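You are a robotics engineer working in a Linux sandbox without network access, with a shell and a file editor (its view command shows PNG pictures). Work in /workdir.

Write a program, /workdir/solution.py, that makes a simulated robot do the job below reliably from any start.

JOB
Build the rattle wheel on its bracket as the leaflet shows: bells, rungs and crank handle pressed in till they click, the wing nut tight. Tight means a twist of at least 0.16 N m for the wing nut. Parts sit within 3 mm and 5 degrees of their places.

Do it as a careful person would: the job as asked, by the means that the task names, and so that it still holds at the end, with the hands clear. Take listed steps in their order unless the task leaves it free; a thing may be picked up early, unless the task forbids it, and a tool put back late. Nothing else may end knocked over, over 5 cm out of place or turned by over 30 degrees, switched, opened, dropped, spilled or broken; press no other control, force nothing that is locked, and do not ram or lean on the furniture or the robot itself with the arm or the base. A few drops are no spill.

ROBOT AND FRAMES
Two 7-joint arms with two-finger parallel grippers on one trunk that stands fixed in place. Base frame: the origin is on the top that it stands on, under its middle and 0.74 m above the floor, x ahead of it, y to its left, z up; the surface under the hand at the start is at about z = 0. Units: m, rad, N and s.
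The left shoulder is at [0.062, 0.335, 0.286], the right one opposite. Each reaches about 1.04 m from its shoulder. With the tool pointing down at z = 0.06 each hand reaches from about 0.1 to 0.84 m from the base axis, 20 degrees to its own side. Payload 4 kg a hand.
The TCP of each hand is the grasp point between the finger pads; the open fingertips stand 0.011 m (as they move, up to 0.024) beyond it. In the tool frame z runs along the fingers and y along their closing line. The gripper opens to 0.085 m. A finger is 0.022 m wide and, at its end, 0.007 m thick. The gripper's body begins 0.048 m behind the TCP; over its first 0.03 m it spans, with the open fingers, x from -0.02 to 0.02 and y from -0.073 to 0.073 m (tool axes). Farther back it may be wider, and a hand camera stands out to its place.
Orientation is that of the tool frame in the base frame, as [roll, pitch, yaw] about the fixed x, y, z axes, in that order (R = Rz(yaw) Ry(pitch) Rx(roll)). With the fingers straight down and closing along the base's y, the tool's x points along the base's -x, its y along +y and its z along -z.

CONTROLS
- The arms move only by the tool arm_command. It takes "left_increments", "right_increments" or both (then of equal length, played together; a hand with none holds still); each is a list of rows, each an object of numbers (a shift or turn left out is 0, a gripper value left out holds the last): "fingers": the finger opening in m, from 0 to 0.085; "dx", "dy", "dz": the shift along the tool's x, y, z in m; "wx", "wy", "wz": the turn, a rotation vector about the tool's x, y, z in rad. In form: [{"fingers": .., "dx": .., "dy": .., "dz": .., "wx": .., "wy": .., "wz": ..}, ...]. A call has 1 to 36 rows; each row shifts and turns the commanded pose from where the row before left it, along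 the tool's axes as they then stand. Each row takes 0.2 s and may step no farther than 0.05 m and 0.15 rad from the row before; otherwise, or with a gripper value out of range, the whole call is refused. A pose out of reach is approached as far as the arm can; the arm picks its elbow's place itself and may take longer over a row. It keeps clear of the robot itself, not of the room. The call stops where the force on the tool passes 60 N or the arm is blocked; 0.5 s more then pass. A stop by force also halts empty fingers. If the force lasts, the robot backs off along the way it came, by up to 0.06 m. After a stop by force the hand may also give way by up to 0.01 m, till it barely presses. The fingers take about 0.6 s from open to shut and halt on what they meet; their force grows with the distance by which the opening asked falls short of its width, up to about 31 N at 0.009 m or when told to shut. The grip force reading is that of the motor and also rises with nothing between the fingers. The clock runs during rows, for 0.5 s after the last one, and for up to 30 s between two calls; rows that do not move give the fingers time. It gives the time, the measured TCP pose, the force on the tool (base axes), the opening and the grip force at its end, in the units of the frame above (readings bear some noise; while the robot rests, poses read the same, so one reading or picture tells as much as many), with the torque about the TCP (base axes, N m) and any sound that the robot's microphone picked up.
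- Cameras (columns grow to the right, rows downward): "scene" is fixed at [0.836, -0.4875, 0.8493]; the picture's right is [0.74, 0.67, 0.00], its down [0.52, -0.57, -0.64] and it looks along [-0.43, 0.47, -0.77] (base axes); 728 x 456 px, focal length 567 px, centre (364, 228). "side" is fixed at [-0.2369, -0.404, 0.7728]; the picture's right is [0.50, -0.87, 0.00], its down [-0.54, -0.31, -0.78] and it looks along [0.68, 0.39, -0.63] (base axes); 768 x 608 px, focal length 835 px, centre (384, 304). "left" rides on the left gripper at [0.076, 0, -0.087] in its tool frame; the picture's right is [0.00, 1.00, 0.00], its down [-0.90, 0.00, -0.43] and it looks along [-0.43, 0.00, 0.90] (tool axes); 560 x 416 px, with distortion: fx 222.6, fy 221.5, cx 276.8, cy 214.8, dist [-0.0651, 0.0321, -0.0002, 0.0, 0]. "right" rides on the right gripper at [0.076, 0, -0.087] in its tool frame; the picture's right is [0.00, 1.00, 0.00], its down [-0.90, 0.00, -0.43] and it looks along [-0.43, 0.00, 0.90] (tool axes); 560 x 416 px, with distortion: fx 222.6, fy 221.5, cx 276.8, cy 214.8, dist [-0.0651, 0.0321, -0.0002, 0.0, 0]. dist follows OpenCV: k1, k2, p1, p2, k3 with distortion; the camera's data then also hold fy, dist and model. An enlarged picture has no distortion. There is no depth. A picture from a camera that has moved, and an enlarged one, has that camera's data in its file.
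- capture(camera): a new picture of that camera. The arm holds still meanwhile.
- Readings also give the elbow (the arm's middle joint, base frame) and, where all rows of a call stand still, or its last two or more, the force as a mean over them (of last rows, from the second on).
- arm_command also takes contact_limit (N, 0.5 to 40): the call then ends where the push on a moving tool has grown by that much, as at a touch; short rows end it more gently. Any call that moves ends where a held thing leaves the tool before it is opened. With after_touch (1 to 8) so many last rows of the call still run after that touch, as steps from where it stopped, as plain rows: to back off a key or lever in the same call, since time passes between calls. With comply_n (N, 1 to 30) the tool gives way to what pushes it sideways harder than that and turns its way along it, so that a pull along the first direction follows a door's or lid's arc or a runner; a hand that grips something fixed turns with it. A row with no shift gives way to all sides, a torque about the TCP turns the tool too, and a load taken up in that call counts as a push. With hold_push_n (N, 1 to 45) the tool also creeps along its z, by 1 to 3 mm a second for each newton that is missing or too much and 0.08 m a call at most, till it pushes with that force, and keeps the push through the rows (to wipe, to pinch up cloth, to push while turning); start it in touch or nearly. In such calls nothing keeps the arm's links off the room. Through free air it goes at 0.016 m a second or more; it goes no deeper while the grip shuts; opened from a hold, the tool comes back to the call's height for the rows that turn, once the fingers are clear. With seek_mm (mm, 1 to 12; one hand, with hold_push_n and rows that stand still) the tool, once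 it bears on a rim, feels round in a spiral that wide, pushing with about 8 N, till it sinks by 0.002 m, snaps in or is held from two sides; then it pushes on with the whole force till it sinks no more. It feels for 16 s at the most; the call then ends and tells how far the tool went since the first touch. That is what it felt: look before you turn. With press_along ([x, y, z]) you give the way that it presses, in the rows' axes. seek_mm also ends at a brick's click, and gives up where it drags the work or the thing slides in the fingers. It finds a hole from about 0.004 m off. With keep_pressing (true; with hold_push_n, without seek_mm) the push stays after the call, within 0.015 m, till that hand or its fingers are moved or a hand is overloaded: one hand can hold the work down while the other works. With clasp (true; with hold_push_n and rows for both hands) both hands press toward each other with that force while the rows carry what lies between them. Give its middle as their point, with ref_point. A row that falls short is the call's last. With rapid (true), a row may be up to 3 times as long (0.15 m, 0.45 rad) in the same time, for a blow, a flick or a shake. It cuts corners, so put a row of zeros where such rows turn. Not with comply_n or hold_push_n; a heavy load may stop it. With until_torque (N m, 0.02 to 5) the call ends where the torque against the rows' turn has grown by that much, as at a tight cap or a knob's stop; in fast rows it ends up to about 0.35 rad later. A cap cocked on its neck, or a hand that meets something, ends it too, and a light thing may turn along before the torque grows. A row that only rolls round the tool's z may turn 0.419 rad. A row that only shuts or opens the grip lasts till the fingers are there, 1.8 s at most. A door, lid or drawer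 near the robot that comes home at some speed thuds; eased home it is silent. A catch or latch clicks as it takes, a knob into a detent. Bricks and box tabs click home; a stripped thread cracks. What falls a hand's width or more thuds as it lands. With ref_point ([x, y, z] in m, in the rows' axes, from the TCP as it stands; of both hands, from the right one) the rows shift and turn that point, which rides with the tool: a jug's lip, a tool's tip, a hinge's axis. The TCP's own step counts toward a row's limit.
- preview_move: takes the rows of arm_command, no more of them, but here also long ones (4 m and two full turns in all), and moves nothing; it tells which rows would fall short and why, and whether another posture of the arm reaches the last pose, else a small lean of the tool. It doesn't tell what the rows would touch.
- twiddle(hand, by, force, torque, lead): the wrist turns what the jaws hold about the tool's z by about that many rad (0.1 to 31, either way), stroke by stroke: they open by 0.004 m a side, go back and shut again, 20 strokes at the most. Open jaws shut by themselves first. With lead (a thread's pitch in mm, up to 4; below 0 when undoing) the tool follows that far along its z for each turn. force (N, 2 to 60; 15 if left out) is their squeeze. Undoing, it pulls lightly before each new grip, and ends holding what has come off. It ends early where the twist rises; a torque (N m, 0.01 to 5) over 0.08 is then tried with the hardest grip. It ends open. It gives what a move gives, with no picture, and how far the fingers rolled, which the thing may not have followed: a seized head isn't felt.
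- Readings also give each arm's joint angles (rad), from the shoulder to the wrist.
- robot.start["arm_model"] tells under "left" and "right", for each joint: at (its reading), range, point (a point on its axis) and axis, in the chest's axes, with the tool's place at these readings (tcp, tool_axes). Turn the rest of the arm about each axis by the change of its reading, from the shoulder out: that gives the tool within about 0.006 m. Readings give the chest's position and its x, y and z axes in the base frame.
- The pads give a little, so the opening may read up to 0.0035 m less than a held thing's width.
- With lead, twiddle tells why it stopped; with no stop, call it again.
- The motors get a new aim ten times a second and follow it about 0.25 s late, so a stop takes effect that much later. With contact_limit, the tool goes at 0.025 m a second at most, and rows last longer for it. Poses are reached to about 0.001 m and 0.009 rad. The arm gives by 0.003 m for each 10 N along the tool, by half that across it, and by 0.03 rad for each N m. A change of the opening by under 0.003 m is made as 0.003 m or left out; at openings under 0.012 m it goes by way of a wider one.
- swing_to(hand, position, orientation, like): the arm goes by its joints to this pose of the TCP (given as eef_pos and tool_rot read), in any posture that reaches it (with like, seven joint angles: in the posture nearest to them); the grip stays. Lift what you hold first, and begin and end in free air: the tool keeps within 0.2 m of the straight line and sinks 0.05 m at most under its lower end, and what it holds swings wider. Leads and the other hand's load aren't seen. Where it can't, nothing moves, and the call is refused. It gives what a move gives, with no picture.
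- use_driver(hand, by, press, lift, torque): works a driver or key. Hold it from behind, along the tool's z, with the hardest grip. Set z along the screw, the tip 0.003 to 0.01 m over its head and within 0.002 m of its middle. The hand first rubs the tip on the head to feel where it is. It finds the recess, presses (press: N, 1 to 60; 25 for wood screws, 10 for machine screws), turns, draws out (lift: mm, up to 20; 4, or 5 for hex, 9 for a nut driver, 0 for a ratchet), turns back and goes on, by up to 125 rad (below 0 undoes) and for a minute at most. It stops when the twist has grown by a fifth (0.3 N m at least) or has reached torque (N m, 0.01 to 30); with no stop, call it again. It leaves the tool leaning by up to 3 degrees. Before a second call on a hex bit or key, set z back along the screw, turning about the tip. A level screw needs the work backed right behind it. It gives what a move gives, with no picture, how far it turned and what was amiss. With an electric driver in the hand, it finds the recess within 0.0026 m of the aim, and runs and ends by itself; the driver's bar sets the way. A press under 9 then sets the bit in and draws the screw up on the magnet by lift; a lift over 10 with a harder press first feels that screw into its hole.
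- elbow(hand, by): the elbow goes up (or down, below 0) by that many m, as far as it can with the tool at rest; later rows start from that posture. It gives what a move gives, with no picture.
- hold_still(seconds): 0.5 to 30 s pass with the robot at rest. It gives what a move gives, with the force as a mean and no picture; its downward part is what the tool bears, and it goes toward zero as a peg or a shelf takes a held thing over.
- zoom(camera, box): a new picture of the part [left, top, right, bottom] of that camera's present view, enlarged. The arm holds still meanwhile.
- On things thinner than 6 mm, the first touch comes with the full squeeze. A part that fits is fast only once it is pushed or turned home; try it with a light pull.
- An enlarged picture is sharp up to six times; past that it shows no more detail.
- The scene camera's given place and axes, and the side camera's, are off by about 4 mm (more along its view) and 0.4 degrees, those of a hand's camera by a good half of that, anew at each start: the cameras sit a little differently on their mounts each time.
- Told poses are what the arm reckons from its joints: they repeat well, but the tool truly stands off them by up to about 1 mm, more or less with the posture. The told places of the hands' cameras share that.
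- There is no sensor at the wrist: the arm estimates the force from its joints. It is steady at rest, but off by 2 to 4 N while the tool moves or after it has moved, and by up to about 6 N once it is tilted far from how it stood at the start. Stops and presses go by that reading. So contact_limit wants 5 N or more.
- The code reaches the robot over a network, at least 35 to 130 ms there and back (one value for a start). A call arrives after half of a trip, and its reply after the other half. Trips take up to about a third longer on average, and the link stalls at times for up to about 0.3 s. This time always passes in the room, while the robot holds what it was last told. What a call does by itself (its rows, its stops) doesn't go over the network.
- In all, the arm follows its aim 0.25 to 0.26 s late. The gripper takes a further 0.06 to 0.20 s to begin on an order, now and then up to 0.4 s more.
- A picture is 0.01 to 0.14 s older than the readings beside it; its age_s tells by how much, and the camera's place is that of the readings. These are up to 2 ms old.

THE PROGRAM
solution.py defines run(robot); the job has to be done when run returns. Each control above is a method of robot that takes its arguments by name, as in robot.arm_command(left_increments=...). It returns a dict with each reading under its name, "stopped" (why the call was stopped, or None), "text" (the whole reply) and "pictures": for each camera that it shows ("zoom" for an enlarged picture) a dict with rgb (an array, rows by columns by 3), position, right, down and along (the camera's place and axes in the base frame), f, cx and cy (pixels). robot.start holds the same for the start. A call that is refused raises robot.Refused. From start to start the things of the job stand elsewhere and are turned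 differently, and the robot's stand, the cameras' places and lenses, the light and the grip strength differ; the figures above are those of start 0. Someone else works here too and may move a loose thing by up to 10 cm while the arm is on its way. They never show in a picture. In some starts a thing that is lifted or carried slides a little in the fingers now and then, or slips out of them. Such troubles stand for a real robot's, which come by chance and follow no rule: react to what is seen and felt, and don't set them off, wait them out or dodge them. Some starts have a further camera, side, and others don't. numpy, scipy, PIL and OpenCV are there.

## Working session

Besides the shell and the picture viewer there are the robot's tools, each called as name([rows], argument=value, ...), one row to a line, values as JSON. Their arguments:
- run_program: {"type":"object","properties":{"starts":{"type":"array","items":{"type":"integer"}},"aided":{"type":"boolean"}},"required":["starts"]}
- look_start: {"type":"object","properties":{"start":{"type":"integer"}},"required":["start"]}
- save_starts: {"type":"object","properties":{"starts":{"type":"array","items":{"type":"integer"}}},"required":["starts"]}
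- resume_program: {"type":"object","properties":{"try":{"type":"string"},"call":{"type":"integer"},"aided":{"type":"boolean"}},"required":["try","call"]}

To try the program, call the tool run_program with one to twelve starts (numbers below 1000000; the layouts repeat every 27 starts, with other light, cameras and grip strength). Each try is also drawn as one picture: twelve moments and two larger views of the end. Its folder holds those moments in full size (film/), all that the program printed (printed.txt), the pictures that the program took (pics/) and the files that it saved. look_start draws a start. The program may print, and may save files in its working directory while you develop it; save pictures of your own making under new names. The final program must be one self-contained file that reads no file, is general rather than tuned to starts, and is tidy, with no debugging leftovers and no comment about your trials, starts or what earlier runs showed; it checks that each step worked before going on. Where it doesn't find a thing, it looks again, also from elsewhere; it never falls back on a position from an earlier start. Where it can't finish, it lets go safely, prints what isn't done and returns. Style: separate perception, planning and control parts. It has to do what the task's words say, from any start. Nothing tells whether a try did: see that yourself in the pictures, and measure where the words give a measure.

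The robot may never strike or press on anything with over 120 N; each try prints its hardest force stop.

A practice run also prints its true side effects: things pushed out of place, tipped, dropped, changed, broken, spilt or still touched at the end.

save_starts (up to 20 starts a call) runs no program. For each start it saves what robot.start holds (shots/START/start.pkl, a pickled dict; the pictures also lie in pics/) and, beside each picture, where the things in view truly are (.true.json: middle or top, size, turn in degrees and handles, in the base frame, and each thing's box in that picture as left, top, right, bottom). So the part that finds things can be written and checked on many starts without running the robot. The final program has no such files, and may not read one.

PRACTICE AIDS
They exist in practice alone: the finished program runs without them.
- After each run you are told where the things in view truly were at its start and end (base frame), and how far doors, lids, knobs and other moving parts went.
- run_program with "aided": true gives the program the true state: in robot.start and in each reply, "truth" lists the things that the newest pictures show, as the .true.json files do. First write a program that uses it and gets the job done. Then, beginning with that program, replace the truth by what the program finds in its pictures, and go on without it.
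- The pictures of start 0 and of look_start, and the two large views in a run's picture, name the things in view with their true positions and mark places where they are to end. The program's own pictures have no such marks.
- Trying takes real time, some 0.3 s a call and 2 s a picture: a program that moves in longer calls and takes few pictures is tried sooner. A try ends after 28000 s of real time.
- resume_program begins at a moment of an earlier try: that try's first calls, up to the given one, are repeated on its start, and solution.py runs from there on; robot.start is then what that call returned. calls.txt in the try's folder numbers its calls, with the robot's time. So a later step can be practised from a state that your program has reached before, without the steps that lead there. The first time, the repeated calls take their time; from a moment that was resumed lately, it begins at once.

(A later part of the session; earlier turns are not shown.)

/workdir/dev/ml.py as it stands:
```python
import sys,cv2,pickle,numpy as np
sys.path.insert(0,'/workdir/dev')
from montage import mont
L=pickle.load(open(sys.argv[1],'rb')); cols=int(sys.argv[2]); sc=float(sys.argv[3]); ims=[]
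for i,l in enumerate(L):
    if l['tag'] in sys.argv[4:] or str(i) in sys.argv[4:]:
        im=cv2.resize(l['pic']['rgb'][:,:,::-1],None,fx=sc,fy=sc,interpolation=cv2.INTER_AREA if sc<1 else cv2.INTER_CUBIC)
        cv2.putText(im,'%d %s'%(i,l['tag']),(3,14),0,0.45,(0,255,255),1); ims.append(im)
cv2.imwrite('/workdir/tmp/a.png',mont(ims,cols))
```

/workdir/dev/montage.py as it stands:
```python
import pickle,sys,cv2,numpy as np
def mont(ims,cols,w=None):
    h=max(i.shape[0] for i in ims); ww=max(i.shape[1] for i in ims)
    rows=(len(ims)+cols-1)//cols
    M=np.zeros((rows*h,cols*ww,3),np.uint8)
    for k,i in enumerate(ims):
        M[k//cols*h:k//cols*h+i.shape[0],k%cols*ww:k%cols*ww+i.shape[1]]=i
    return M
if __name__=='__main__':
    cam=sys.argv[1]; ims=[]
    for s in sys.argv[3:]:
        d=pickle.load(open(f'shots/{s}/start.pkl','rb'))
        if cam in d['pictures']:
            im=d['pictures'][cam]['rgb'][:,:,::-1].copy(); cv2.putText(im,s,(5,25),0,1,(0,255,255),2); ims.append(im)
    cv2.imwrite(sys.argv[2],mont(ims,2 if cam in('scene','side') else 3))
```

View /workdir/tmp/a.png

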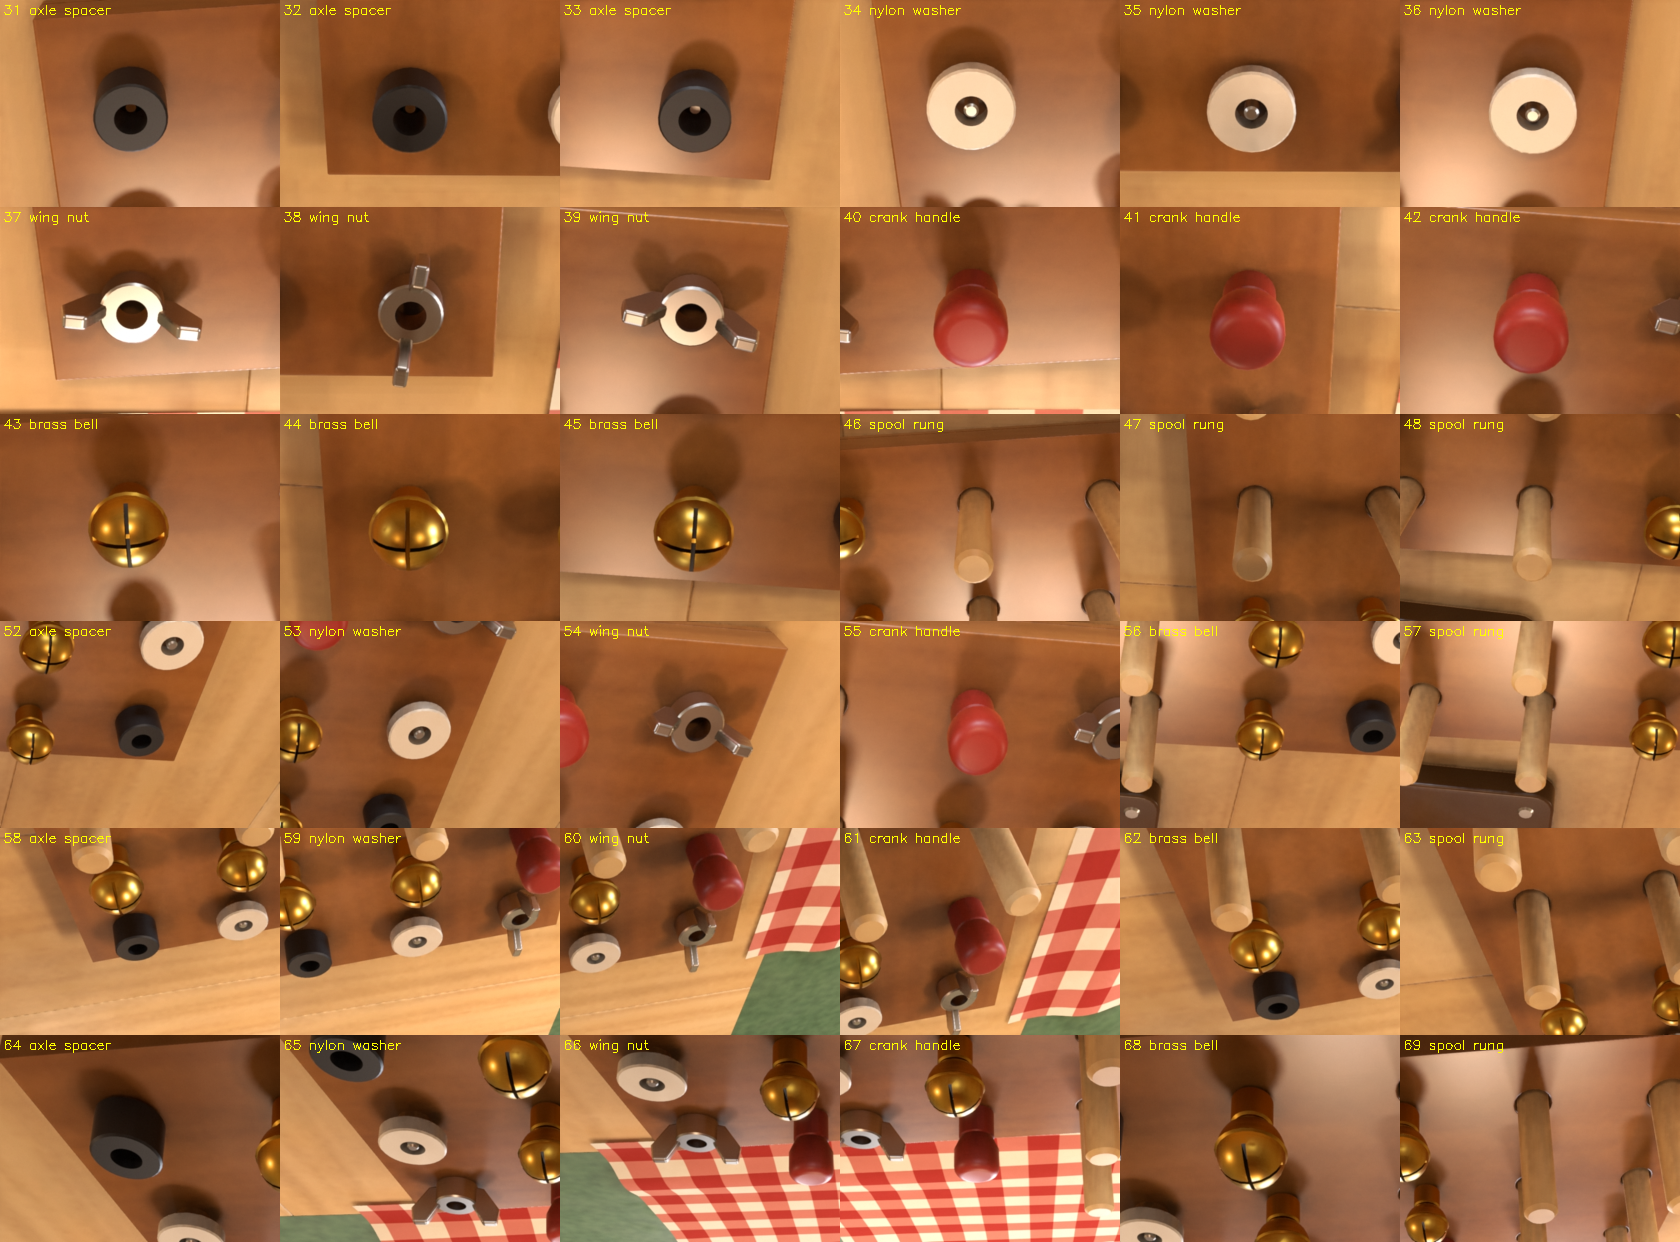

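```bash
cd /workdir; cat > dev/chk1.py <<'E'
import pickle,numpy as np
from scipy.spatial.transform import Rotation as Rot
np.set_printoptions(precision=2,suppress=True,linewidth=150)
L=pickle.load(open('runs/005_start0/log.pkl','rb'))
for l in L[::6]:
    p=l['pic']; A=np.array([p['right'],p['down'],p['along']])
    M=l['R'].T@A.T
    print(l['tag'],l['R'].T@(p['position']-l['p'])*1e3, Rot.from_matrix(M).as_euler('xyz',degrees=True),p['rgb'].shape,p['f'],p['cx'],p['cy'],l['box'])
for s in range(0,14,3):
    d=pickle.load(open(f'shots/{s}/start.pkl','rb'))
    for h in('left','right'):
        p=d['pictures'][h]; A=np.array([p['right'],p['down'],p['along']]); R=Rot.from_euler('xyz',d[h+'_tool_rot']).as_matrix()
        print(s,h,R.T@(p['position']-np.array(d[h+'_eef_pos']))*1e3,Rot.from_matrix(R.T@A.T).as_euler('xyz',degrees=True))
E
python3 dev/chk1.py; python3 dev/ml.py runs/005_start0/log.pkl 3 0.9 0 1 13 14 21 22 25 26 49
```

```text
hub [ 76.38  -0.57 -87.55] [-25.64   0.15  89.99] (414, 560, 3) 546.9 280.6 216.3 [166, 129, 387, 293]
hub [ 75.11   0.61 -86.95] [-25.38  -0.08  89.93] (414, 560, 3) 550.3 280.6 220.2 [167, 128, 386, 291]
hub [ 76.21  -0.44 -87.38] [-25.58   0.07  89.99] (414, 560, 3) 820.1 282.9 349.3 [202, 122, 350, 232]
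covertop [ 74.89  -0.23 -87.2 ] [-25.39   0.03  89.83] (414, 560, 3) 1319.3 278.6 190.6 [230, 183, 324, 252]
axle [ 74.79   0.7  -87.45] [-25.39  -0.04  90.07] (414, 560, 3) 1302.8 287.5 164.0 [229, 187, 322, 257]
axle [ 76.53   0.19 -87.25] [-25.61   0.05  90.1 ] (414, 560, 3) 1320.5 281.7 172.4 [230, 186, 323, 255]
nylon washer [ 74.7    0.16 -87.3 ] [-25.34  -0.05  89.88] (414, 560, 3) 1302.8 284.7 235.3 [229, 175, 323, 245]
crank handle [ 74.67   0.19 -87.1 ] [-25.39  -0.    89.85] (414, 560, 3) 1322.2 281.7 214.7 [230, 179, 323, 248]
spool rung [ 74.83   0.09 -87.45] [-25.43  -0.09  89.87] (414, 560, 3) 966.5 285.5 201.5 [212, 169, 339, 263]
wing nut [ 74.66  -0.03 -87.1 ] [-25.33  -0.09  89.89] (414, 560, 3) 1249.4 -161.1 701.2 [307, 94, 400, 164]
wing nut [ 75.19  -0.15 -87.34] [-25.43  -0.04  90.16] (414, 560, 3) 1296.5 128.1 341.6 [256, 157, 349, 227]
wing nut [ 76.4   -0.52 -87.77] [-25.56   0.06  90.02] (414, 560, 3) 1299.1 622.8 435.3 [172, 142, 266, 211]
0 left [ 75.73   0.91 -88.05] [-25.6    0.03  89.97]
0 right [ 76.6   -0.39 -87.1 ] [-25.58   0.07  90.01]
3 left [ 75.9    0.47 -88.  ] [-25.58  -0.07  89.99]
3 right [ 76.    -0.58 -87.1 ] [-25.51  -0.05  89.97]
6 left [ 75.1  -0.6 -87.9] [-25.55  -0.    90.06]
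6 right [ 74.93   0.79 -87.35] [-25.5    0.03  89.97]
9 left [ 76.7    0.07 -87.8 ] [-25.48  -0.08  90.  ]
9 right [ 75.2   -1.18 -87.3 ] [-25.54  -0.05  89.92]
12 left [ 75.6   -0.68 -87.8 ] [-25.44  -0.1   90.04]
12 right [ 74.7   0.3 -87.2] [-25.48  -0.03  90.02]
```

View /workdir/tmp/a.png

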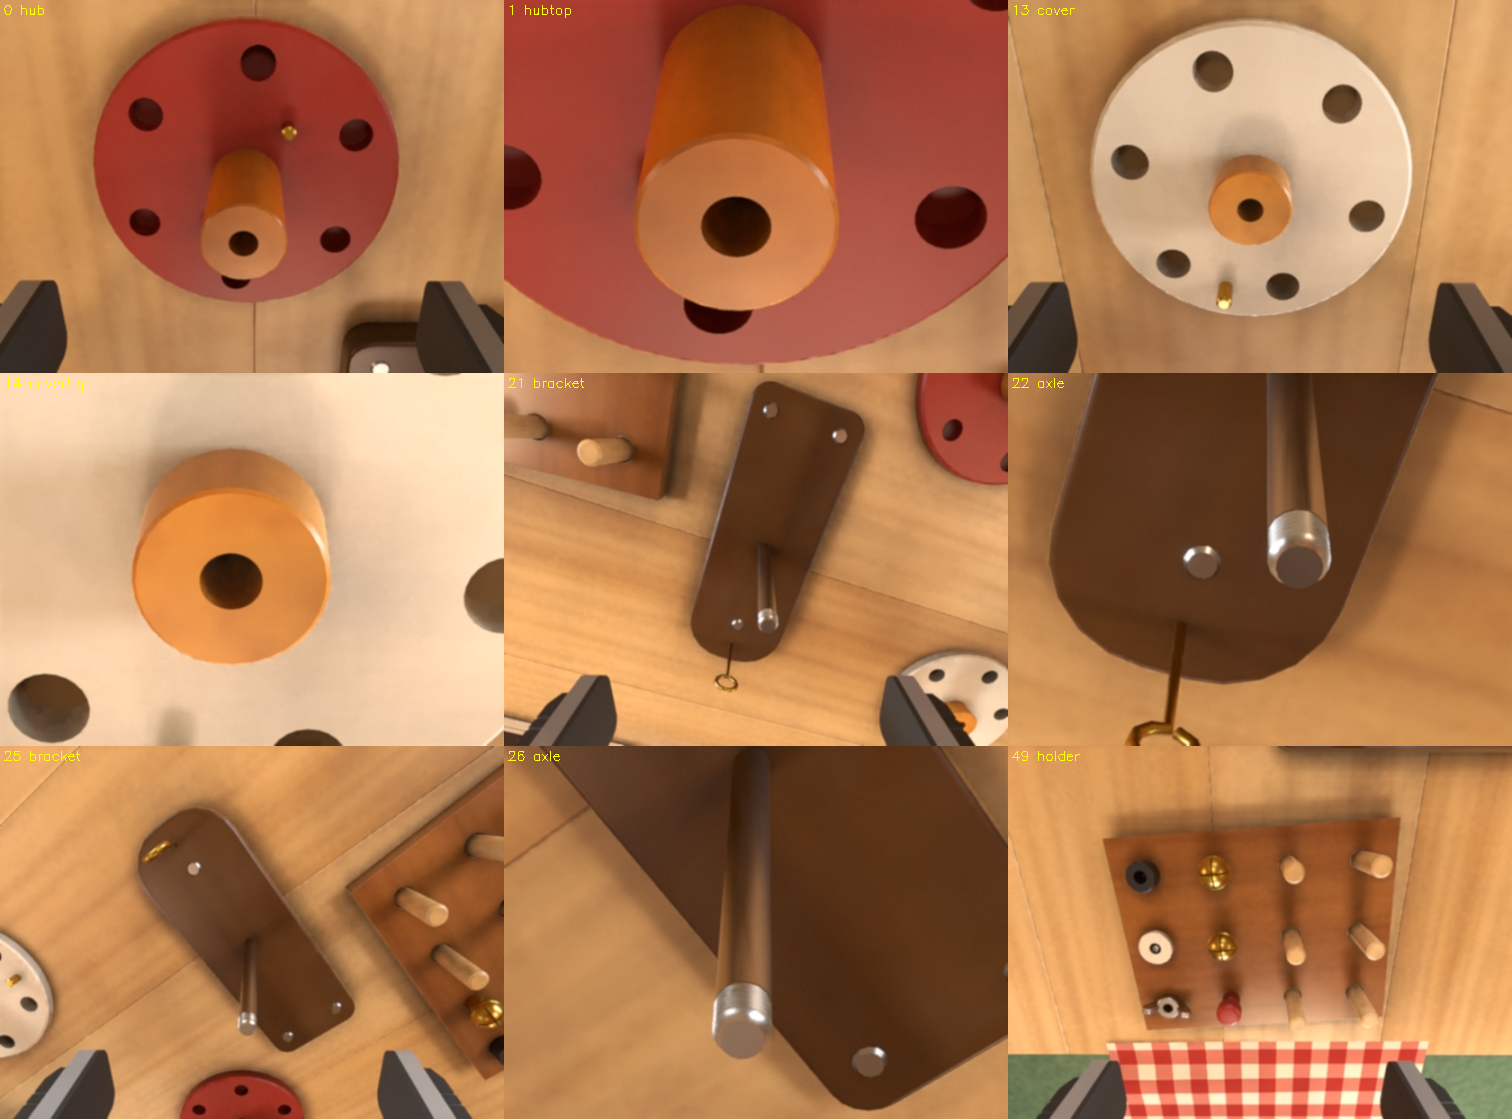

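```bash
cd /workdir; cat > dev/geo.py <<'E'
"quick dimension fitting tool (dev only)"
import pickle,numpy as np,cv2
from scipy.spatial.transform import Rotation as Rot
from scipy.ndimage import map_coordinates,gaussian_filter1d
from scipy.optimize import least_squares
np.set_printoptions(precision=3,suppress=True,linewidth=150)
M0=Rot.from_euler('xyz',[-25.5,0,90],degrees=True).as_matrix(); T0=np.array([0.0757,0,-0.0874])
def camof(l,mode,d):
    p=l['pic']
    if mode=='cam' or l['hand'] not in('left','right'): C=np.array(p['position']); A=np.array([p['right'],p['down'],p['along']]).T
    else: C=l['p']+l['R']@T0; A=l['R']@M0
    u,_,vt=np.linalg.svd(A); A=u@vt
    return C+A@M0.T@d[:3], A@Rot.from_rotvec(d[3:6]).as_matrix()
def proj(l,cam,P,off=-0.5):
    q=(P-cam[0])@cam[1]; p=l['pic']
    return q[:,:2]/q[:,2:]*p['f']+[p['cx']+off,p['cy']+off]
def ring(c,r,a0=0,a1=2*np.pi,n=40):
    a=np.linspace(a0,a1,n,endpoint=False)+(a1-a0)/n/2
    return np.c_[c[0]+r*np.cos(a),c[1]+r*np.sin(a),np.full(n,c[2])],np.c_[-np.sin(a),np.cos(a),np.zeros(n)]
def arc(c,r,cam,near,half=1.2,n=30):
    b=np.arctan2(cam[1]-c[1],cam[0]-c[0])+(0 if near else np.pi)
    return ring(c,r,b-half,b+half,n)
def side(c,r,z0,z1,cam,n=15):
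    d=np.hypot(cam[0]-c[0],cam[1]-c[1]); b=np.arctan2(cam[1]-c[1],cam[0]-c[0]); h=np.arccos(min(1,r/d))
    P=[np.c_[np.full(n,c[0]+r*np.cos(b+s*h)),np.full(n,c[1]+r*np.sin(b+s*h)),np.linspace(z0,z1,n)] for s in(-1,1)]
    return np.vstack(P),np.tile([0,0,1.],(2*n,1))
def line(a,b,n=20):
    a,b=np.array(a),np.array(b); t=np.linspace(0,1,n)[:,None]
    return a+(b-a)*t,np.tile((b-a)/np.linalg.norm(b-a),(n,1))
def edges(l,uv,nrm,W):
    if 'f32' not in l: l['f32']=cv2.GaussianBlur(l['pic']['rgb'].astype(np.float32),(0,0),0.7)
    d=np.arange(-W,W+.01,0.5); tan=nrm[:,::-1]*[1,-1]; S=0
    for t in(-1.5,0,1.5):
        X=uv[:,None]+nrm[:,None]*d[None,:,None]+tan[:,None]*t
        S=S+cv2.remap(l['f32'],X[...,0].astype('f'),X[...,1].astype('f'),cv2.INTER_LINEAR,borderMode=cv2.BORDER_REPLICATE)/3
    G=np.linalg.norm(gaussian_filter1d(S,1.2,axis=1,order=1,mode='nearest'),axis=2)*2
    pk=np.zeros_like(G,bool); pk[:,1:-1]=(G[:,1:-1]>G[:,:-2])&(G[:,1:-1]>=G[:,2:])
    sc=np.where(pk,G*np.exp(-0.5*(d/(W*0.6))**2),0); k=np.clip(sc.argmax(1),1,len(d)-2); i=np.arange(len(k))
    a,b,c=G[i,k-1],G[i,k],G[i,k+1]
    off=d[k]+0.5*np.clip(0.5*(a-c)/np.minimum(a-2*b+c,-1e-6),-1,1)
    h,w=l['f32'].shape[:2]
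    ok=(sc.max(1)>1.5)&(uv[:,0]>3)&(uv[:,0]<w-4)&(uv[:,1]>3)&(uv[:,1]<h-4)
    return uv+nrm*off[:,None],ok
def fit(L,model,p0,free,mode='cam',Ws=(14,10,6,4,3,2.5),pv=0,verbose=True):
    p=dict(p0)
    for k in 'c0 c1 c2 c3 c4 c5'.split(): p.setdefault(k,0.)
    p.setdefault('off',-0.5)
    free=list(free)
    if pv:
        for i in range(len(L)):
            for a in 'xyz': p.setdefault(f'v{i}{a}',0.); free.append(f'v{i}{a}')
    def cam(i,l,p):
        C,A=camof(l,mode,np.array([p[f'c{j}'] for j in range(6)])*1e-3)
        if pv: C=C+np.array([p[f'v{i}{a}'] for a in 'xyz'])*1e-3
        return C,A
    def pts(i,l,p,c0=None):
        c=cam(i,l,p); E=model(p,(c0 or c)[0]*1e3,l); P=np.vstack([e[0] for e in E])*1e-3; T=np.vstack([e[1] for e in E])
        return proj(l,c,P,p['off']),P,T,c
    for W in Ws:
        obs=[]
        for i,l in enumerate(L):
            uv,P,T,c=pts(i,l,p); t=proj(l,c,P+T*1e-5,p['off'])-uv; t/=np.linalg.norm(t,axis=1)[:,None]; n=t[:,::-1]*[1,-1]
            e,ok=edges(l,uv,n,W); obs.append((e,n,ok,c))
        def res(x):
            q=dict(p); q.update(zip(free,x)); R=[]
            for i,(l,(e,n,ok,c)) in enumerate(zip(L,obs)):
                R.append((((pts(i,l,q,c)[0]-e)*n).sum(1))[ok])
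            if pv: R.append(np.array([q[k]/pv for k in free if k[0]=='v' and k[1].isdigit()]))
            return np.concatenate(R)
        s=least_squares(res,[p[k] for k in free],loss='cauchy',f_scale=max(0.5,W/5),x_scale='jac',max_nfev=8)
        p.update(zip(free,s.x))
    if verbose: print(mode,'med res %.3f'%np.median(abs(s.fun)),' '.join('%s=%.2f'%(k,p[k]) for k in free))
    p['_uv']=[pts(i,l,p)[0] for i,l in enumerate(L)]
    return p
def show(L,p,idx,sc=1.5,cols=2,out='/workdir/tmp/a.png'):
    from montage import mont
    ims=[]
    for i in idx:
        im=cv2.resize(L[i]['pic']['rgb'][:,:,::-1],None,fx=sc,fy=sc,interpolation=cv2.INTER_CUBIC)
        for u in p['_uv'][i]: cv2.circle(im,tuple(np.round(((u+.5)*sc-.5)*16).astype(int).tolist()),12,(0,255,0),-1,cv2.LINE_AA,4)
        ims.append(im)
    cv2.imwrite(out,mont(ims,cols))
E
cat > dev/g1.py <<'E'
from geo import *
LL=pickle.load(open('/workdir/runs/005_start0/log.pkl','rb'))
L=[l for l in LL if l['tag'] in('hub','hubtop')]
def hub(p,cam,l):
    c=np.array([p['x'],p['y'],p['z']]); E=[]
    for k in range(6):
        a=np.radians(p['yaw']+30+60*k); E.append(ring(c+[p['R']*np.cos(a),p['R']*np.sin(a),0],p['rh'],n=24))
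    E.append(ring(c+[0,0,p['hb']],p['rb'],n=24))
    E.append(side(c,p['rs'],p['z']+5,p['z']+p['hb']-3,cam))
    E.append(arc(c,p['rs'],cam,True,n=12))
    return E
p0=dict(x=288,y=-125,z=14,yaw=114,R=45,rh=6.4,hb=44,rb=4.5,rs=13)
cal='c0 c1 c2 c3 c4 c5'.split()
for mode in('cam','tool'):
    p=fit(L,hub,p0,'x y z yaw'.split()+cal[:3],mode,Ws=(25,18,12,8))
    p=fit(L,hub,p,'x y z yaw R rh hb rb rs'.split()+cal[:2]+cal[3:],mode)
    p=fit(L,hub,p,'R rh hb rb rs'.split(),mode,pv=3,Ws=(3,3))
show(L,p,[0,1,4,7],1.2)
E
cd dev; time python3 g1.py
```

```text
cam med res 0.652 x=287.38 y=-125.57 z=38.14 yaw=111.66 c0=-0.45 c1=2.46 c2=-19.86
cam med res 0.479 x=287.41 y=-125.57 z=35.07 yaw=112.79 R=47.77 rh=10.34 hb=45.76 rb=4.41 rs=13.12 c0=0.51 c1=1.16 c3=-0.52 c4=7.43 c5=-20.16
cam med res 0.261 R=47.63 rh=10.44 hb=45.67 rb=4.42 rs=13.13 v0x=-0.31 v0y=-0.15 v0z=-0.11 v1x=-0.06 v1y=-0.04 v1z=-0.09 v2x=0.03 v2y=-0.12 v2z=-0.26 v3x=0.14 v3y=-0.07 v3z=-0.26 v4x=0.17 v4y=0.24 v4z=-0.34 v5x=0.19 v5y=0.25 v5z=-0.19 v6x=-0.03 v6y=0.05 v6z=0.10 v7x=-0.09 v7y=-0.02 v7z=-0.03 v8x=-0.02 v8y=0.05 v8z=-0.28 v9x=-0.02 v9y=0.14 v9z=-0.22 v10x=0.12 v10y=0.00 v10z=0.35 v11x=0.01 v11y=-0.06 v11z=0.02 v12x=-0.64 v12y=0.14 v12z=0.42
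tool med res 0.518 x=287.89 y=-125.21 z=40.09 yaw=110.38 c0=-0.53 c1=2.54 c2=-21.45
tool med res 0.437 x=287.83 y=-125.19 z=37.91 yaw=104.40 R=47.20 rh=11.14 hb=45.30 rb=4.40 rs=13.10 c0=-0.40 c1=10.76 c3=-1.18 c4=-46.64 c5=96.19
tool med res 0.264 R=47.20 rh=11.14 hb=45.28 rb=4.40 rs=13.07 v0x=-0.18 v0y=-0.04 v0z=0.54 v1x=0.25 v1y=-0.03 v1z=0.22 v2x=-0.08 v2y=0.14 v2z=0.22 v3x=0.04 v3y=-0.08 v3z=-0.10 v4x=-0.14 v4y=-0.10 v4z=-0.40 v5x=-0.23 v5y=-0.22 v5z=-0.47 v6x=0.03 v6y=0.03 v6z=-0.09 v7x=-0.16 v7y=0.01 v7z=-0.34 v8x=-0.04 v8y=0.29 v8z=-0.66 v9x=-0.01 v9y=0.18 v9z=-0.58 v10x=-0.13 v10y=0.21 v10z=-0.02 v11x=-0.11 v11y=0.59 v11z=0.67 v12x=-0.34 v12y=0.20 v12z=0.65
real	0m14.427s
user	0m22.041s
sys	0m0.188s
```

View /workdir/tmp/a.png

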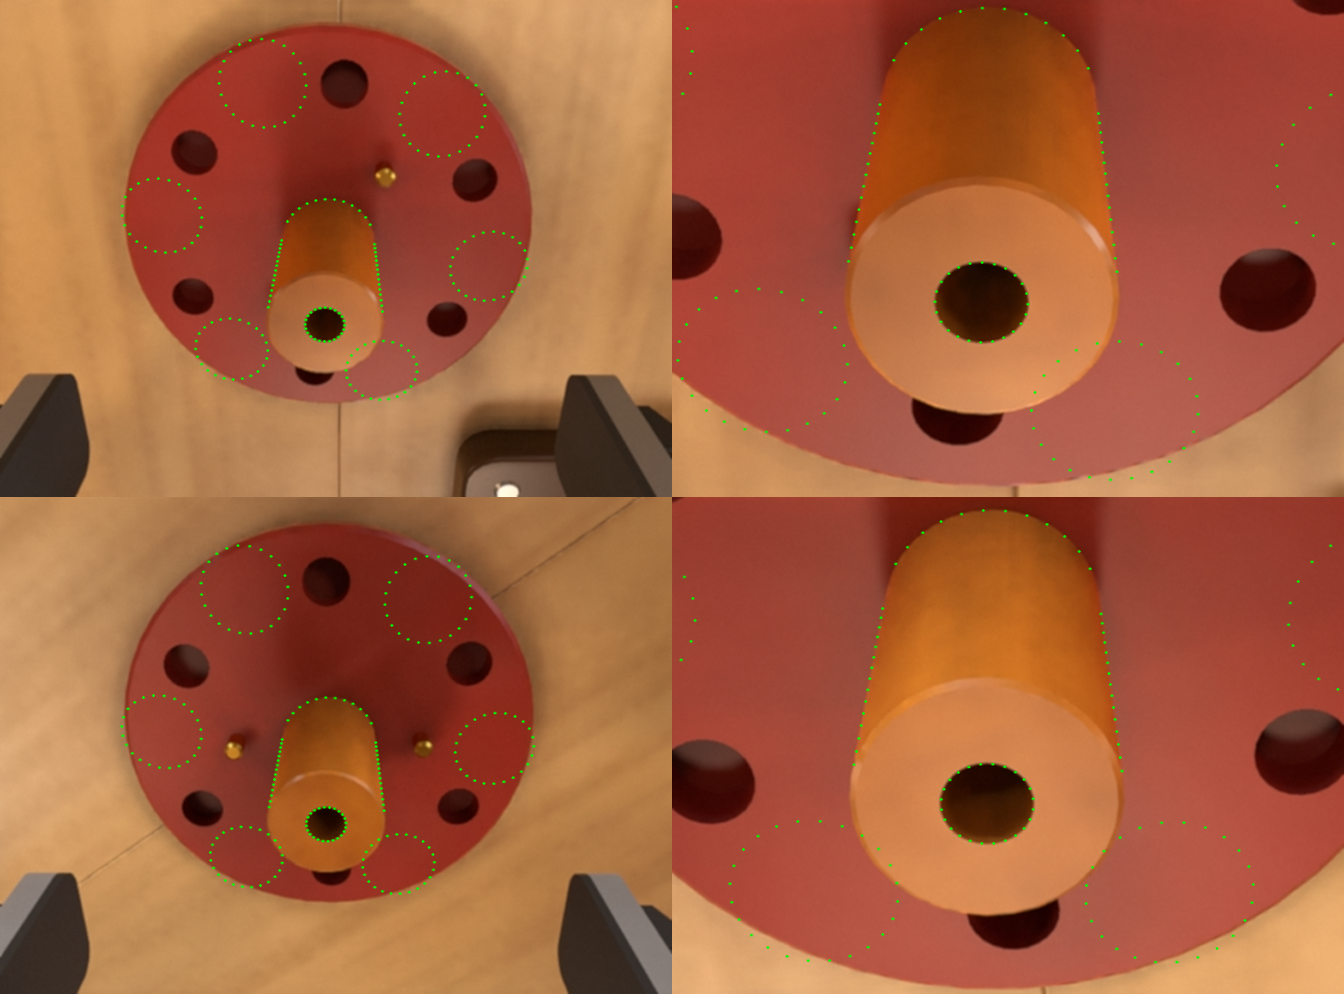

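```bash
cd /workdir/dev; cat > g1.py <<'E'
from geo import *
LL=pickle.load(open('/workdir/runs/005_start0/log.pkl','rb'))
L=[l for l in LL if l['tag'] in('hub','hubtop')]
def hub(p,cam,l):
    c=np.array([p['x'],p['y'],p['z']]); E=[]
    for k in range(6):
        a=np.radians(p['yaw']+60*k); E.append(ring(c+[p['R']*np.cos(a),p['R']*np.sin(a),0],p['rh'],n=24))
    E.append(ring(c+[0,0,p['hb']],p['rb'],n=24))
    E.append(side(c,p['rs'],p['z']+5,p['z']+p['hb']-3,cam))
    E.append(arc(c,p['rs'],cam,True,n=12))
    E.append(arc(c-[0,0,1],p['ro'],cam,False,n=20))
    if 'Rp' in p:
      for s in(30,210):
        a=np.radians(p['yaw']+s); q=c+[p['Rp']*np.cos(a),p['Rp']*np.sin(a),0]
        E.append(ring(q+[0,0,p['hp']],p['rp'],n=12))
    return E
p0=dict(x=288,y=-125,z=12,yaw=114,R=45,rh=6.2,hb=46,rb=4.4,rs=13,ro=58)
cal='c0 c1 c2 c3 c4 c5'.split()
for mode in('tool','cam'):
    p=fit(L,hub,p0,'x y yaw'.split()+cal[:3],mode,Ws=(25,18,12,8))
    p=fit(L,hub,p,'x y yaw R rh hb rb rs ro'.split()+cal,mode)
    q=fit(L,hub,p,'rh hb rb rs'.split(),mode,pv=3,Ws=(3,3))
    p=fit(L,hub,p,'x y yaw R rh hb rb rs ro off'.split()+cal,mode,Ws=(3,3))
p.update(Rp=26,hp=8,rp=1.7)
p=fit(L,hub,p,'Rp hp rp'.split(),mode,Ws=(6,4,3,2))
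pickle.dump(p,open('hubp.pkl','wb'))
show(L,p,[2,3,4,7],1.2)
E
time python3 g1.py
```

```text
tool med res 0.838 x=287.84 y=-125.29 yaw=114.18 c0=1.05 c1=2.58 c2=1.63
tool med res 0.331 x=287.74 y=-125.23 yaw=100.60 R=44.07 rh=6.13 hb=45.86 rb=4.38 rs=13.05 ro=57.62 c0=-2.95 c1=20.43 c2=4.07 c3=0.96 c4=-103.11 c5=213.81
tool med res 0.196 rh=6.13 hb=45.90 rb=4.39 rs=13.04 v0x=-0.09 v0y=0.02 v0z=0.28 v1x=-0.05 v1y=0.06 v1z=0.67 v2x=-0.06 v2y=0.11 v2z=0.13 v3x=-0.02 v3y=0.05 v3z=0.10 v4x=-0.14 v4y=-0.12 v4z=-0.21 v5x=-0.16 v5y=-0.15 v5z=-0.21 v6x=-0.04 v6y=0.11 v6z=-0.16 v7x=-0.08 v7y=-0.02 v7z=-0.12 v8x=0.08 v8y=-0.10 v8z=-0.12 v9x=0.06 v9y=-0.19 v9z=-0.19 v10x=-0.16 v10y=0.06 v10z=0.14 v11x=-0.26 v11y=0.37 v11z=-0.17 v12x=-0.01 v12y=0.06 v12z=-0.02
tool med res 0.322 x=287.73 y=-125.23 yaw=99.56 R=44.04 rh=6.13 hb=45.87 rb=4.38 rs=13.04 ro=57.59 off=-0.24 c0=-3.44 c1=21.72 c2=4.15 c3=0.89 c4=-110.65 c5=230.30
cam med res 0.836 x=287.47 y=-125.59 yaw=114.25 c0=1.09 c1=2.47 c2=1.39
cam med res 0.418 x=287.39 y=-125.56 yaw=107.30 R=44.17 rh=6.14 hb=46.00 rb=4.41 rs=13.06 ro=57.75 c0=-0.84 c1=11.97 c2=3.36 c3=0.88 c4=-54.32 c5=108.84
cam med res 0.195 rh=6.15 hb=46.06 rb=4.40 rs=13.07 v0x=-0.08 v0y=-0.11 v0z=-0.38 v1x=0.05 v1y=-0.03 v1z=-0.17 v2x=0.12 v2y=-0.19 v2z=-0.11 v3x=0.24 v3y=-0.23 v3z=-0.29 v4x=0.12 v4y=0.13 v4z=-0.08 v5x=0.16 v5y=0.18 v5z=0.00 v6x=-0.22 v6y=0.09 v6z=0.16 v7x=-0.17 v7y=-0.01 v7z=0.23 v8x=0.02 v8y=-0.04 v8z=0.01 v9x=0.03 v9y=0.08 v9z=-0.02 v10x=0.12 v10y=0.08 v10z=0.00 v11x=-0.07 v11y=-0.26 v11z=-0.14 v12x=-0.26 v12y=0.08 v12z=-0.25
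cam med res 0.416 x=287.40 y=-125.56 yaw=107.91 R=44.15 rh=6.14 hb=46.03 rb=4.40 rs=13.05 ro=57.73 off=-0.30 c0=-0.79 c1=11.16 c2=3.40 c3=0.85 c4=-49.46 c5=99.33
cam med res 0.407 Rp=26.06 hp=8.53 rp=1.70
real	0m17.225s
user	0m28.619s
sys	0m0.140s
```

View /workdir/tmp/a.png

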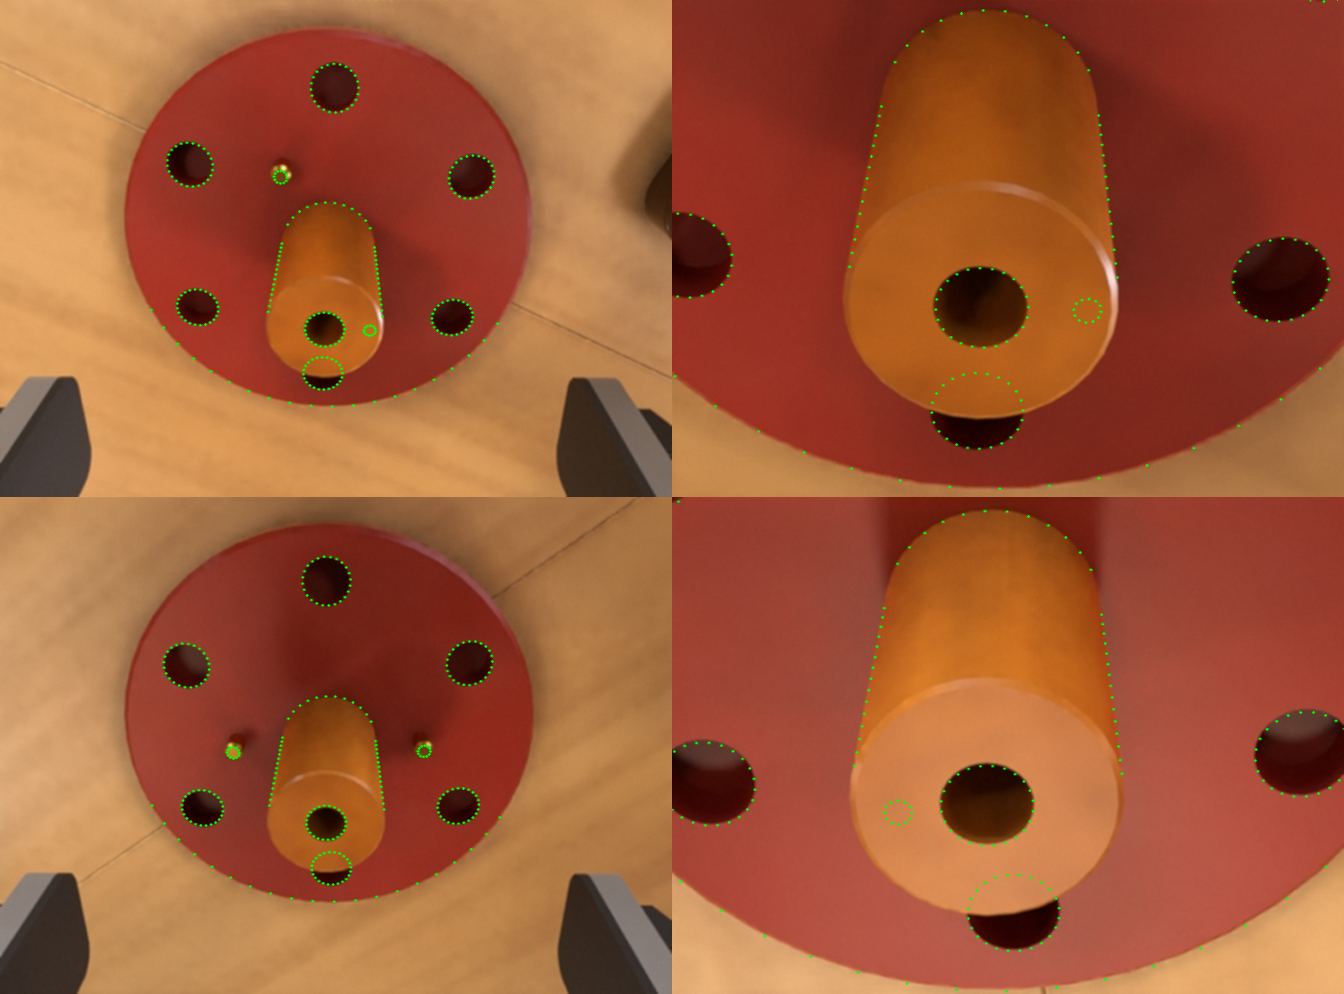

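```bash
cd /workdir/dev; cat > chk2.py <<'E'
from geo import *
LL=pickle.load(open('/workdir/runs/005_start0/log.pkl','rb'))
seen=[];A=[];B=[];W=[];Rs=[]
for l in LL:
    k=tuple(l['p'])
    if k in seen: continue
    seen.append(k); p=l['pic']; Ac=np.array([p['right'],p['down'],p['along']]).T
    A.append(np.c_[l['R'],np.eye(3)]); B.append((p['position']-l['p'])*1e3); Rs.append((l,Ac))
x=np.linalg.lstsq(np.vstack(A),np.concatenate(B),rcond=None)[0]; print(x)
for (l,Ac),a,b in list(zip(Rs,A,B))[::2]:
    print(l['tag'][:8].ljust(8),l['p'],'yaw %.1f'%np.arctan2(-l['R'][1,0],-l['R'][0,0]),'d',np.round(b-l['R']@x[:3],2),'w',np.round(Rot.from_matrix(Ac@(l['R']@M0).T).as_rotvec()*1e3,1))
E
python3 chk2.py; cat > g2.py <<'E'
from geo import *
LL=pickle.load(open('/workdir/runs/005_start0/log.pkl','rb'))
cal=dict(c0=0.9,c1=2.5,c2=2.0)
L=[l for l in LL if l['tag'] in('cover','covertop')]
def cover(p,cam,l):
    c=np.array([p['x'],p['y'],p['z']]); E=[]
    for k in range(6):
        a=np.radians(p['yaw']+60*k); E.append(ring(c+[p['R']*np.cos(a),p['R']*np.sin(a),0],p['rh'],n=24))
    E.append(ring(c+[0,0,p['hb']],p['rb'],n=24))
    E.append(side(c,p['rs'],p['z']+2,p['z']+p['hb']-3,cam,8))
    E.append(arc(c,p['rs'],cam,True,n=12))
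    E.append(arc(c+[0,0,p['hb']-.4],p['rt'],cam,False,n=12))
    E.append(arc(c-[0,0,1],p['ro'],cam,False,n=20))
    if 'Rp' in p:
        a=np.radians(p['yaw']+p['ap']); q=c+[p['Rp']*np.cos(a),p['Rp']*np.sin(a),0]
        E.append(arc(q+[0,0,p['hp']],p['rp'],cam,False,n=12)); E.append(arc(q,p['rp'],cam,True,n=12)); E.append(side(q,p['rp'],p['z']+1,p['z']+p['hp']-1,cam,6))
    return E
p0=dict(x=199,y=105,z=10,yaw=-44,R=44,rh=6.6,hb=16,rb=4.4,rs=13,ro=58,rt=13,**cal)
p=fit(L,cover,p0,'x y yaw'.split(),'tool',Ws=(25,18,12,8))
p=fit(L,cover,p,'x y yaw z R rh hb rb rs ro rt c0 c1'.split(),'tool')
p.update(Rp=47,ap=30,hp=9,rp=3)
p=fit(L,cover,p,'Rp ap hp rp'.split(),'tool',Ws=(10,6,4,3,2))
show(L,p,[0,1,2,4],1.0,out='/workdir/tmp/a.png')
L=[l for l in LL if l['tag'] in('bracket','axle')]
def br(p,cam,l):
    R=Rot.from_euler('z',p['yaw'],degrees=True).as_matrix(); c=np.array([p['x'],p['y'],0]); E=[]; z=p['z']
    w=lambda *a:R@np.array(a)+c
    for s in(-1,1):
        n=R@[0,s,0]; far=(cam-w(0,s*p['w'],z))@n<0
        zz=z-.5 if far else 0
        E.append(line(w(-70,s*p['w'],zz),w(60,s*p['w'],zz)))
    far=(cam-w(-p['l0'],0,z))@(R@[-1,0,0])<0; zz=z-.5 if far else 0
    E.append(line(w(-p['l0'],-20,zz),w(-p['l0'],20,zz)))
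    E.append(side(c,p['ra'],z+10,p['top']-12,cam))
    if 'sx' in p:
        for q in(w(p['sx'],p['sy'],z+p['sh']),w(p['sx'],-p['sy'],z+p['sh']),w(p['s2'],0,z+p['sh'])): E.append(ring(q,p['sr'],n=10))
        E.append(arc(c+[0,0,p['top']],p['rt'],cam,False,n=20)); E.append(arc(c+[0,0,p['th']],p['ra'],cam,True,n=10))
        a=np.radians(p['yaw']); b=np.arctan2(*(cam-w(p['l1']-p['w'],0,z))[1::-1])
        E.append(ring(w(p['l1']-p['w'],0,z-.5 if np.cos(a-b)<0 else 0),p['w'],a-.8,a+.8,12))
    return E
p0=dict(x=405,y=24,z=14,yaw=90,w=35,l0=85,ra=4,top=122,**cal)
pickle.dump(p0,open('/workdir/tmp/p.pkl','wb'))
p=fit(L,br,p0,[] or ['x'],'tool',Ws=(1,))
show(L,p,[0,2,4,1,3,5],0.9,3,out='/workdir/tmp/b.png')
E
python3 g2.py
```

```text
[ 75.673   0.033 -87.19   -0.853  -0.36    0.126]
hub      [ 0.288 -0.125  0.1  ] yaw 0.0 d [-0.7  -0.6   0.36] w [ 2.6 -2.4  0.2]
hub      [ 0.288 -0.125  0.1  ] yaw -2.2 d [-1.04 -0.58 -0.09] w [ 0.3 -1.9  2.1]
hub      [ 0.288 -0.124  0.101] yaw 1.9 d [-0.6  -0.44 -0.26] w [ 0.7 -1.   1.1]
hub      [ 0.288 -0.125  0.2  ] yaw -2.2 d [-1.13 -0.13  0.36] w [ 1.1 -2.4  0.5]
cover    [0.199 0.106 0.089] yaw -0.0 d [-0.65 -0.59 -0.14] w [ 2.9 -0.8  1.5]
cover    [0.199 0.106 0.089] yaw -2.2 d [-0.68 -0.58  0.11] w [ 1.3 -1.5  2.1]
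bracket  [0.405 0.021 0.18 ] yaw 1.9 d [-0.72 -0.25  0.11] w [ 0.5 -0.9 -1.2]
bracket  [0.405 0.021 0.18 ] yaw -2.2 d [-0.53 -0.51  0.16] w [ 2.  -1.2 -0.9]
bracket  [0.405 0.021 0.18 ] yaw -0.0 d [-0.85  0.06  0.06] w [ 0.9 -1.9 -0.9]
axle spa [ 0.511 -0.168  0.109] yaw -1.5 d [-0.98 -0.27  0.56] w [ 2.2 -2.2  2. ]
nylon wa [ 0.561 -0.164  0.11 ] yaw -0.0 d [-0.75 -0.29  0.06] w [ 1.4 -1.4 -0.4]
nylon wa [ 0.561 -0.164  0.109] yaw -3.0 d [-0.95 -0.26  0.11] w [ 1.3 -2.6  2. ]
wing nut [ 0.612 -0.161  0.11 ] yaw -1.5 d [-0.65 -0.51  0.16] w [ 0.5 -1.9 -0. ]
crank ha [ 0.609 -0.111  0.11 ] yaw 0.0 d [-0.97 -0.35  0.04] w [ 1.1 -1.3 -0.7]
crank ha [ 0.609 -0.111  0.11 ] yaw -3.0 d [-0.97 -0.29 -0.09] w [ 0.3 -1.8  2.5]
brass be [ 0.509 -0.117  0.11 ] yaw -1.5 d [-0.93 -0.36  0.26] w [ 1.4 -2.7  2.2]
spool ru [ 0.505 -0.068  0.109] yaw 0.0 d [-1.15 -0.27  0.96] w [ 2.6 -3.2 -0.2]
spool ru [ 0.505 -0.068  0.11 ] yaw -3.0 d [-0.82 -0.17  0.26] w [ 1.8 -1.1  2.3]
holder   [ 0.557 -0.089  0.2  ] yaw -1.5 d [-0.96 -0.5  -0.09] w [ 2.1 -1.1  1.3]
axle spa [ 0.6   -0.084  0.191] yaw -3.0 d [-0.87 -0.18  0.28] w [ 2.4 -2.5  1.1]
axle spa [ 0.468 -0.092  0.161] yaw -0.0 d [-0.72 -0.65 -0.15] w [ 1.2 -1.7  0.9]
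tool med res 1.402 x=198.69 y=104.23 yaw=-44.28
tool med res 0.359 x=198.81 y=104.20 yaw=-44.20 z=10.92 R=44.36 rh=6.64 hb=15.90 rb=4.38 rs=14.06 ro=58.13 rt=13.91 c0=0.35 c1=2.69
tool med res 0.346 Rp=44.21 ap=30.05 hp=9.81 rp=2.90
tool med res 0.098 x=405.03
```

View /workdir/tmp/b.png

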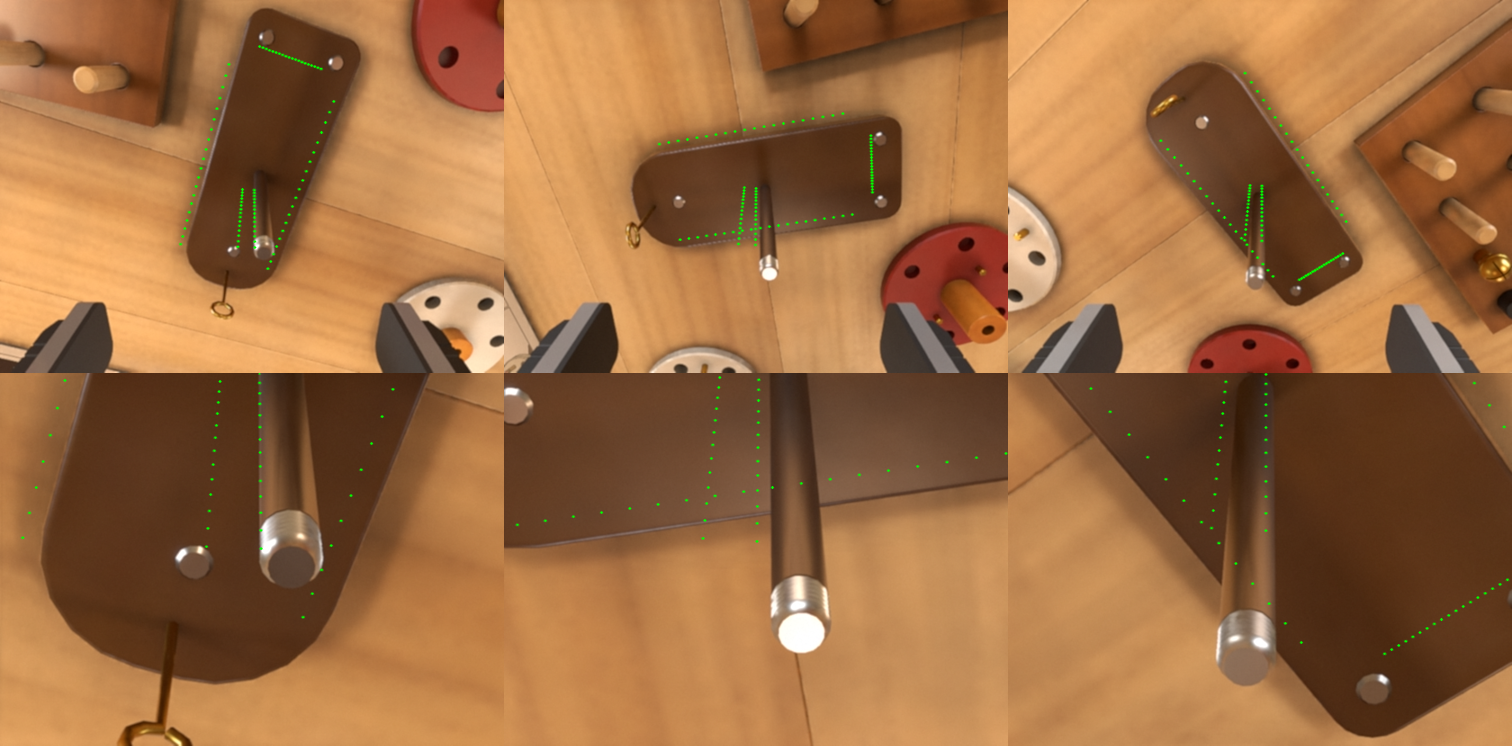

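```bash
cd /workdir/dev; python3 - <<'E'
s=open('g2.py').read()
i=s.index("L=[l for l in LL if l['tag'] in('cover'"); j=s.index("L=[l for l in LL if l['tag'] in('bracket'"); k=s.index("p0=dict(x=405")
s=s[:i]+s[j:k]+'''
p0=dict(x=401,y=14,z=14,yaw=90,w=35,l0=95,ra=4,top=122,**cal)
p=fit(L[::2],br,p0,'x y yaw l0'.split(),'tool',Ws=(25,18,12,8,5))
p=fit(L,br,p,'x y yaw l0 w z'.split(),'tool',Ws=(12,8,5,3))
p.update(sx=-82,sy=22,s2=64,sh=1.5,sr=4,rt=3,th=114,l1=100)
p=fit(L,br,p,'sx sy s2 top th l1'.split(),'tool',Ws=(30,20,12,8,5))
p=fit(L,br,p,'x y yaw l0 w z sx sy s2 top th l1 sh sr rt ra'.split(),'tool',Ws=(6,4,3,2.5))
show(L,p,[0,2,4,1,3,5],0.9,3,out='/workdir/tmp/b.png')
'''
open('g3.py','w').write(s)
E
python3 g3.py
```

```text
tool med res 0.522 x=399.72 y=14.38 yaw=89.89 l0=96.01
tool med res 0.642 x=399.72 y=14.36 yaw=90.12 l0=95.44 w=35.49 z=15.63
tool med res 0.783 sx=-80.13 sy=22.15 s2=61.78 top=118.13 th=121.34 l1=96.49
tool med res 0.646 x=399.77 y=14.45 yaw=90.12 l0=95.63 w=35.60 z=15.46 sx=-81.14 sy=22.34 s2=62.30 top=120.05 th=121.65 l1=96.86 sh=-0.47 sr=4.20 rt=1.97 ra=4.07
```

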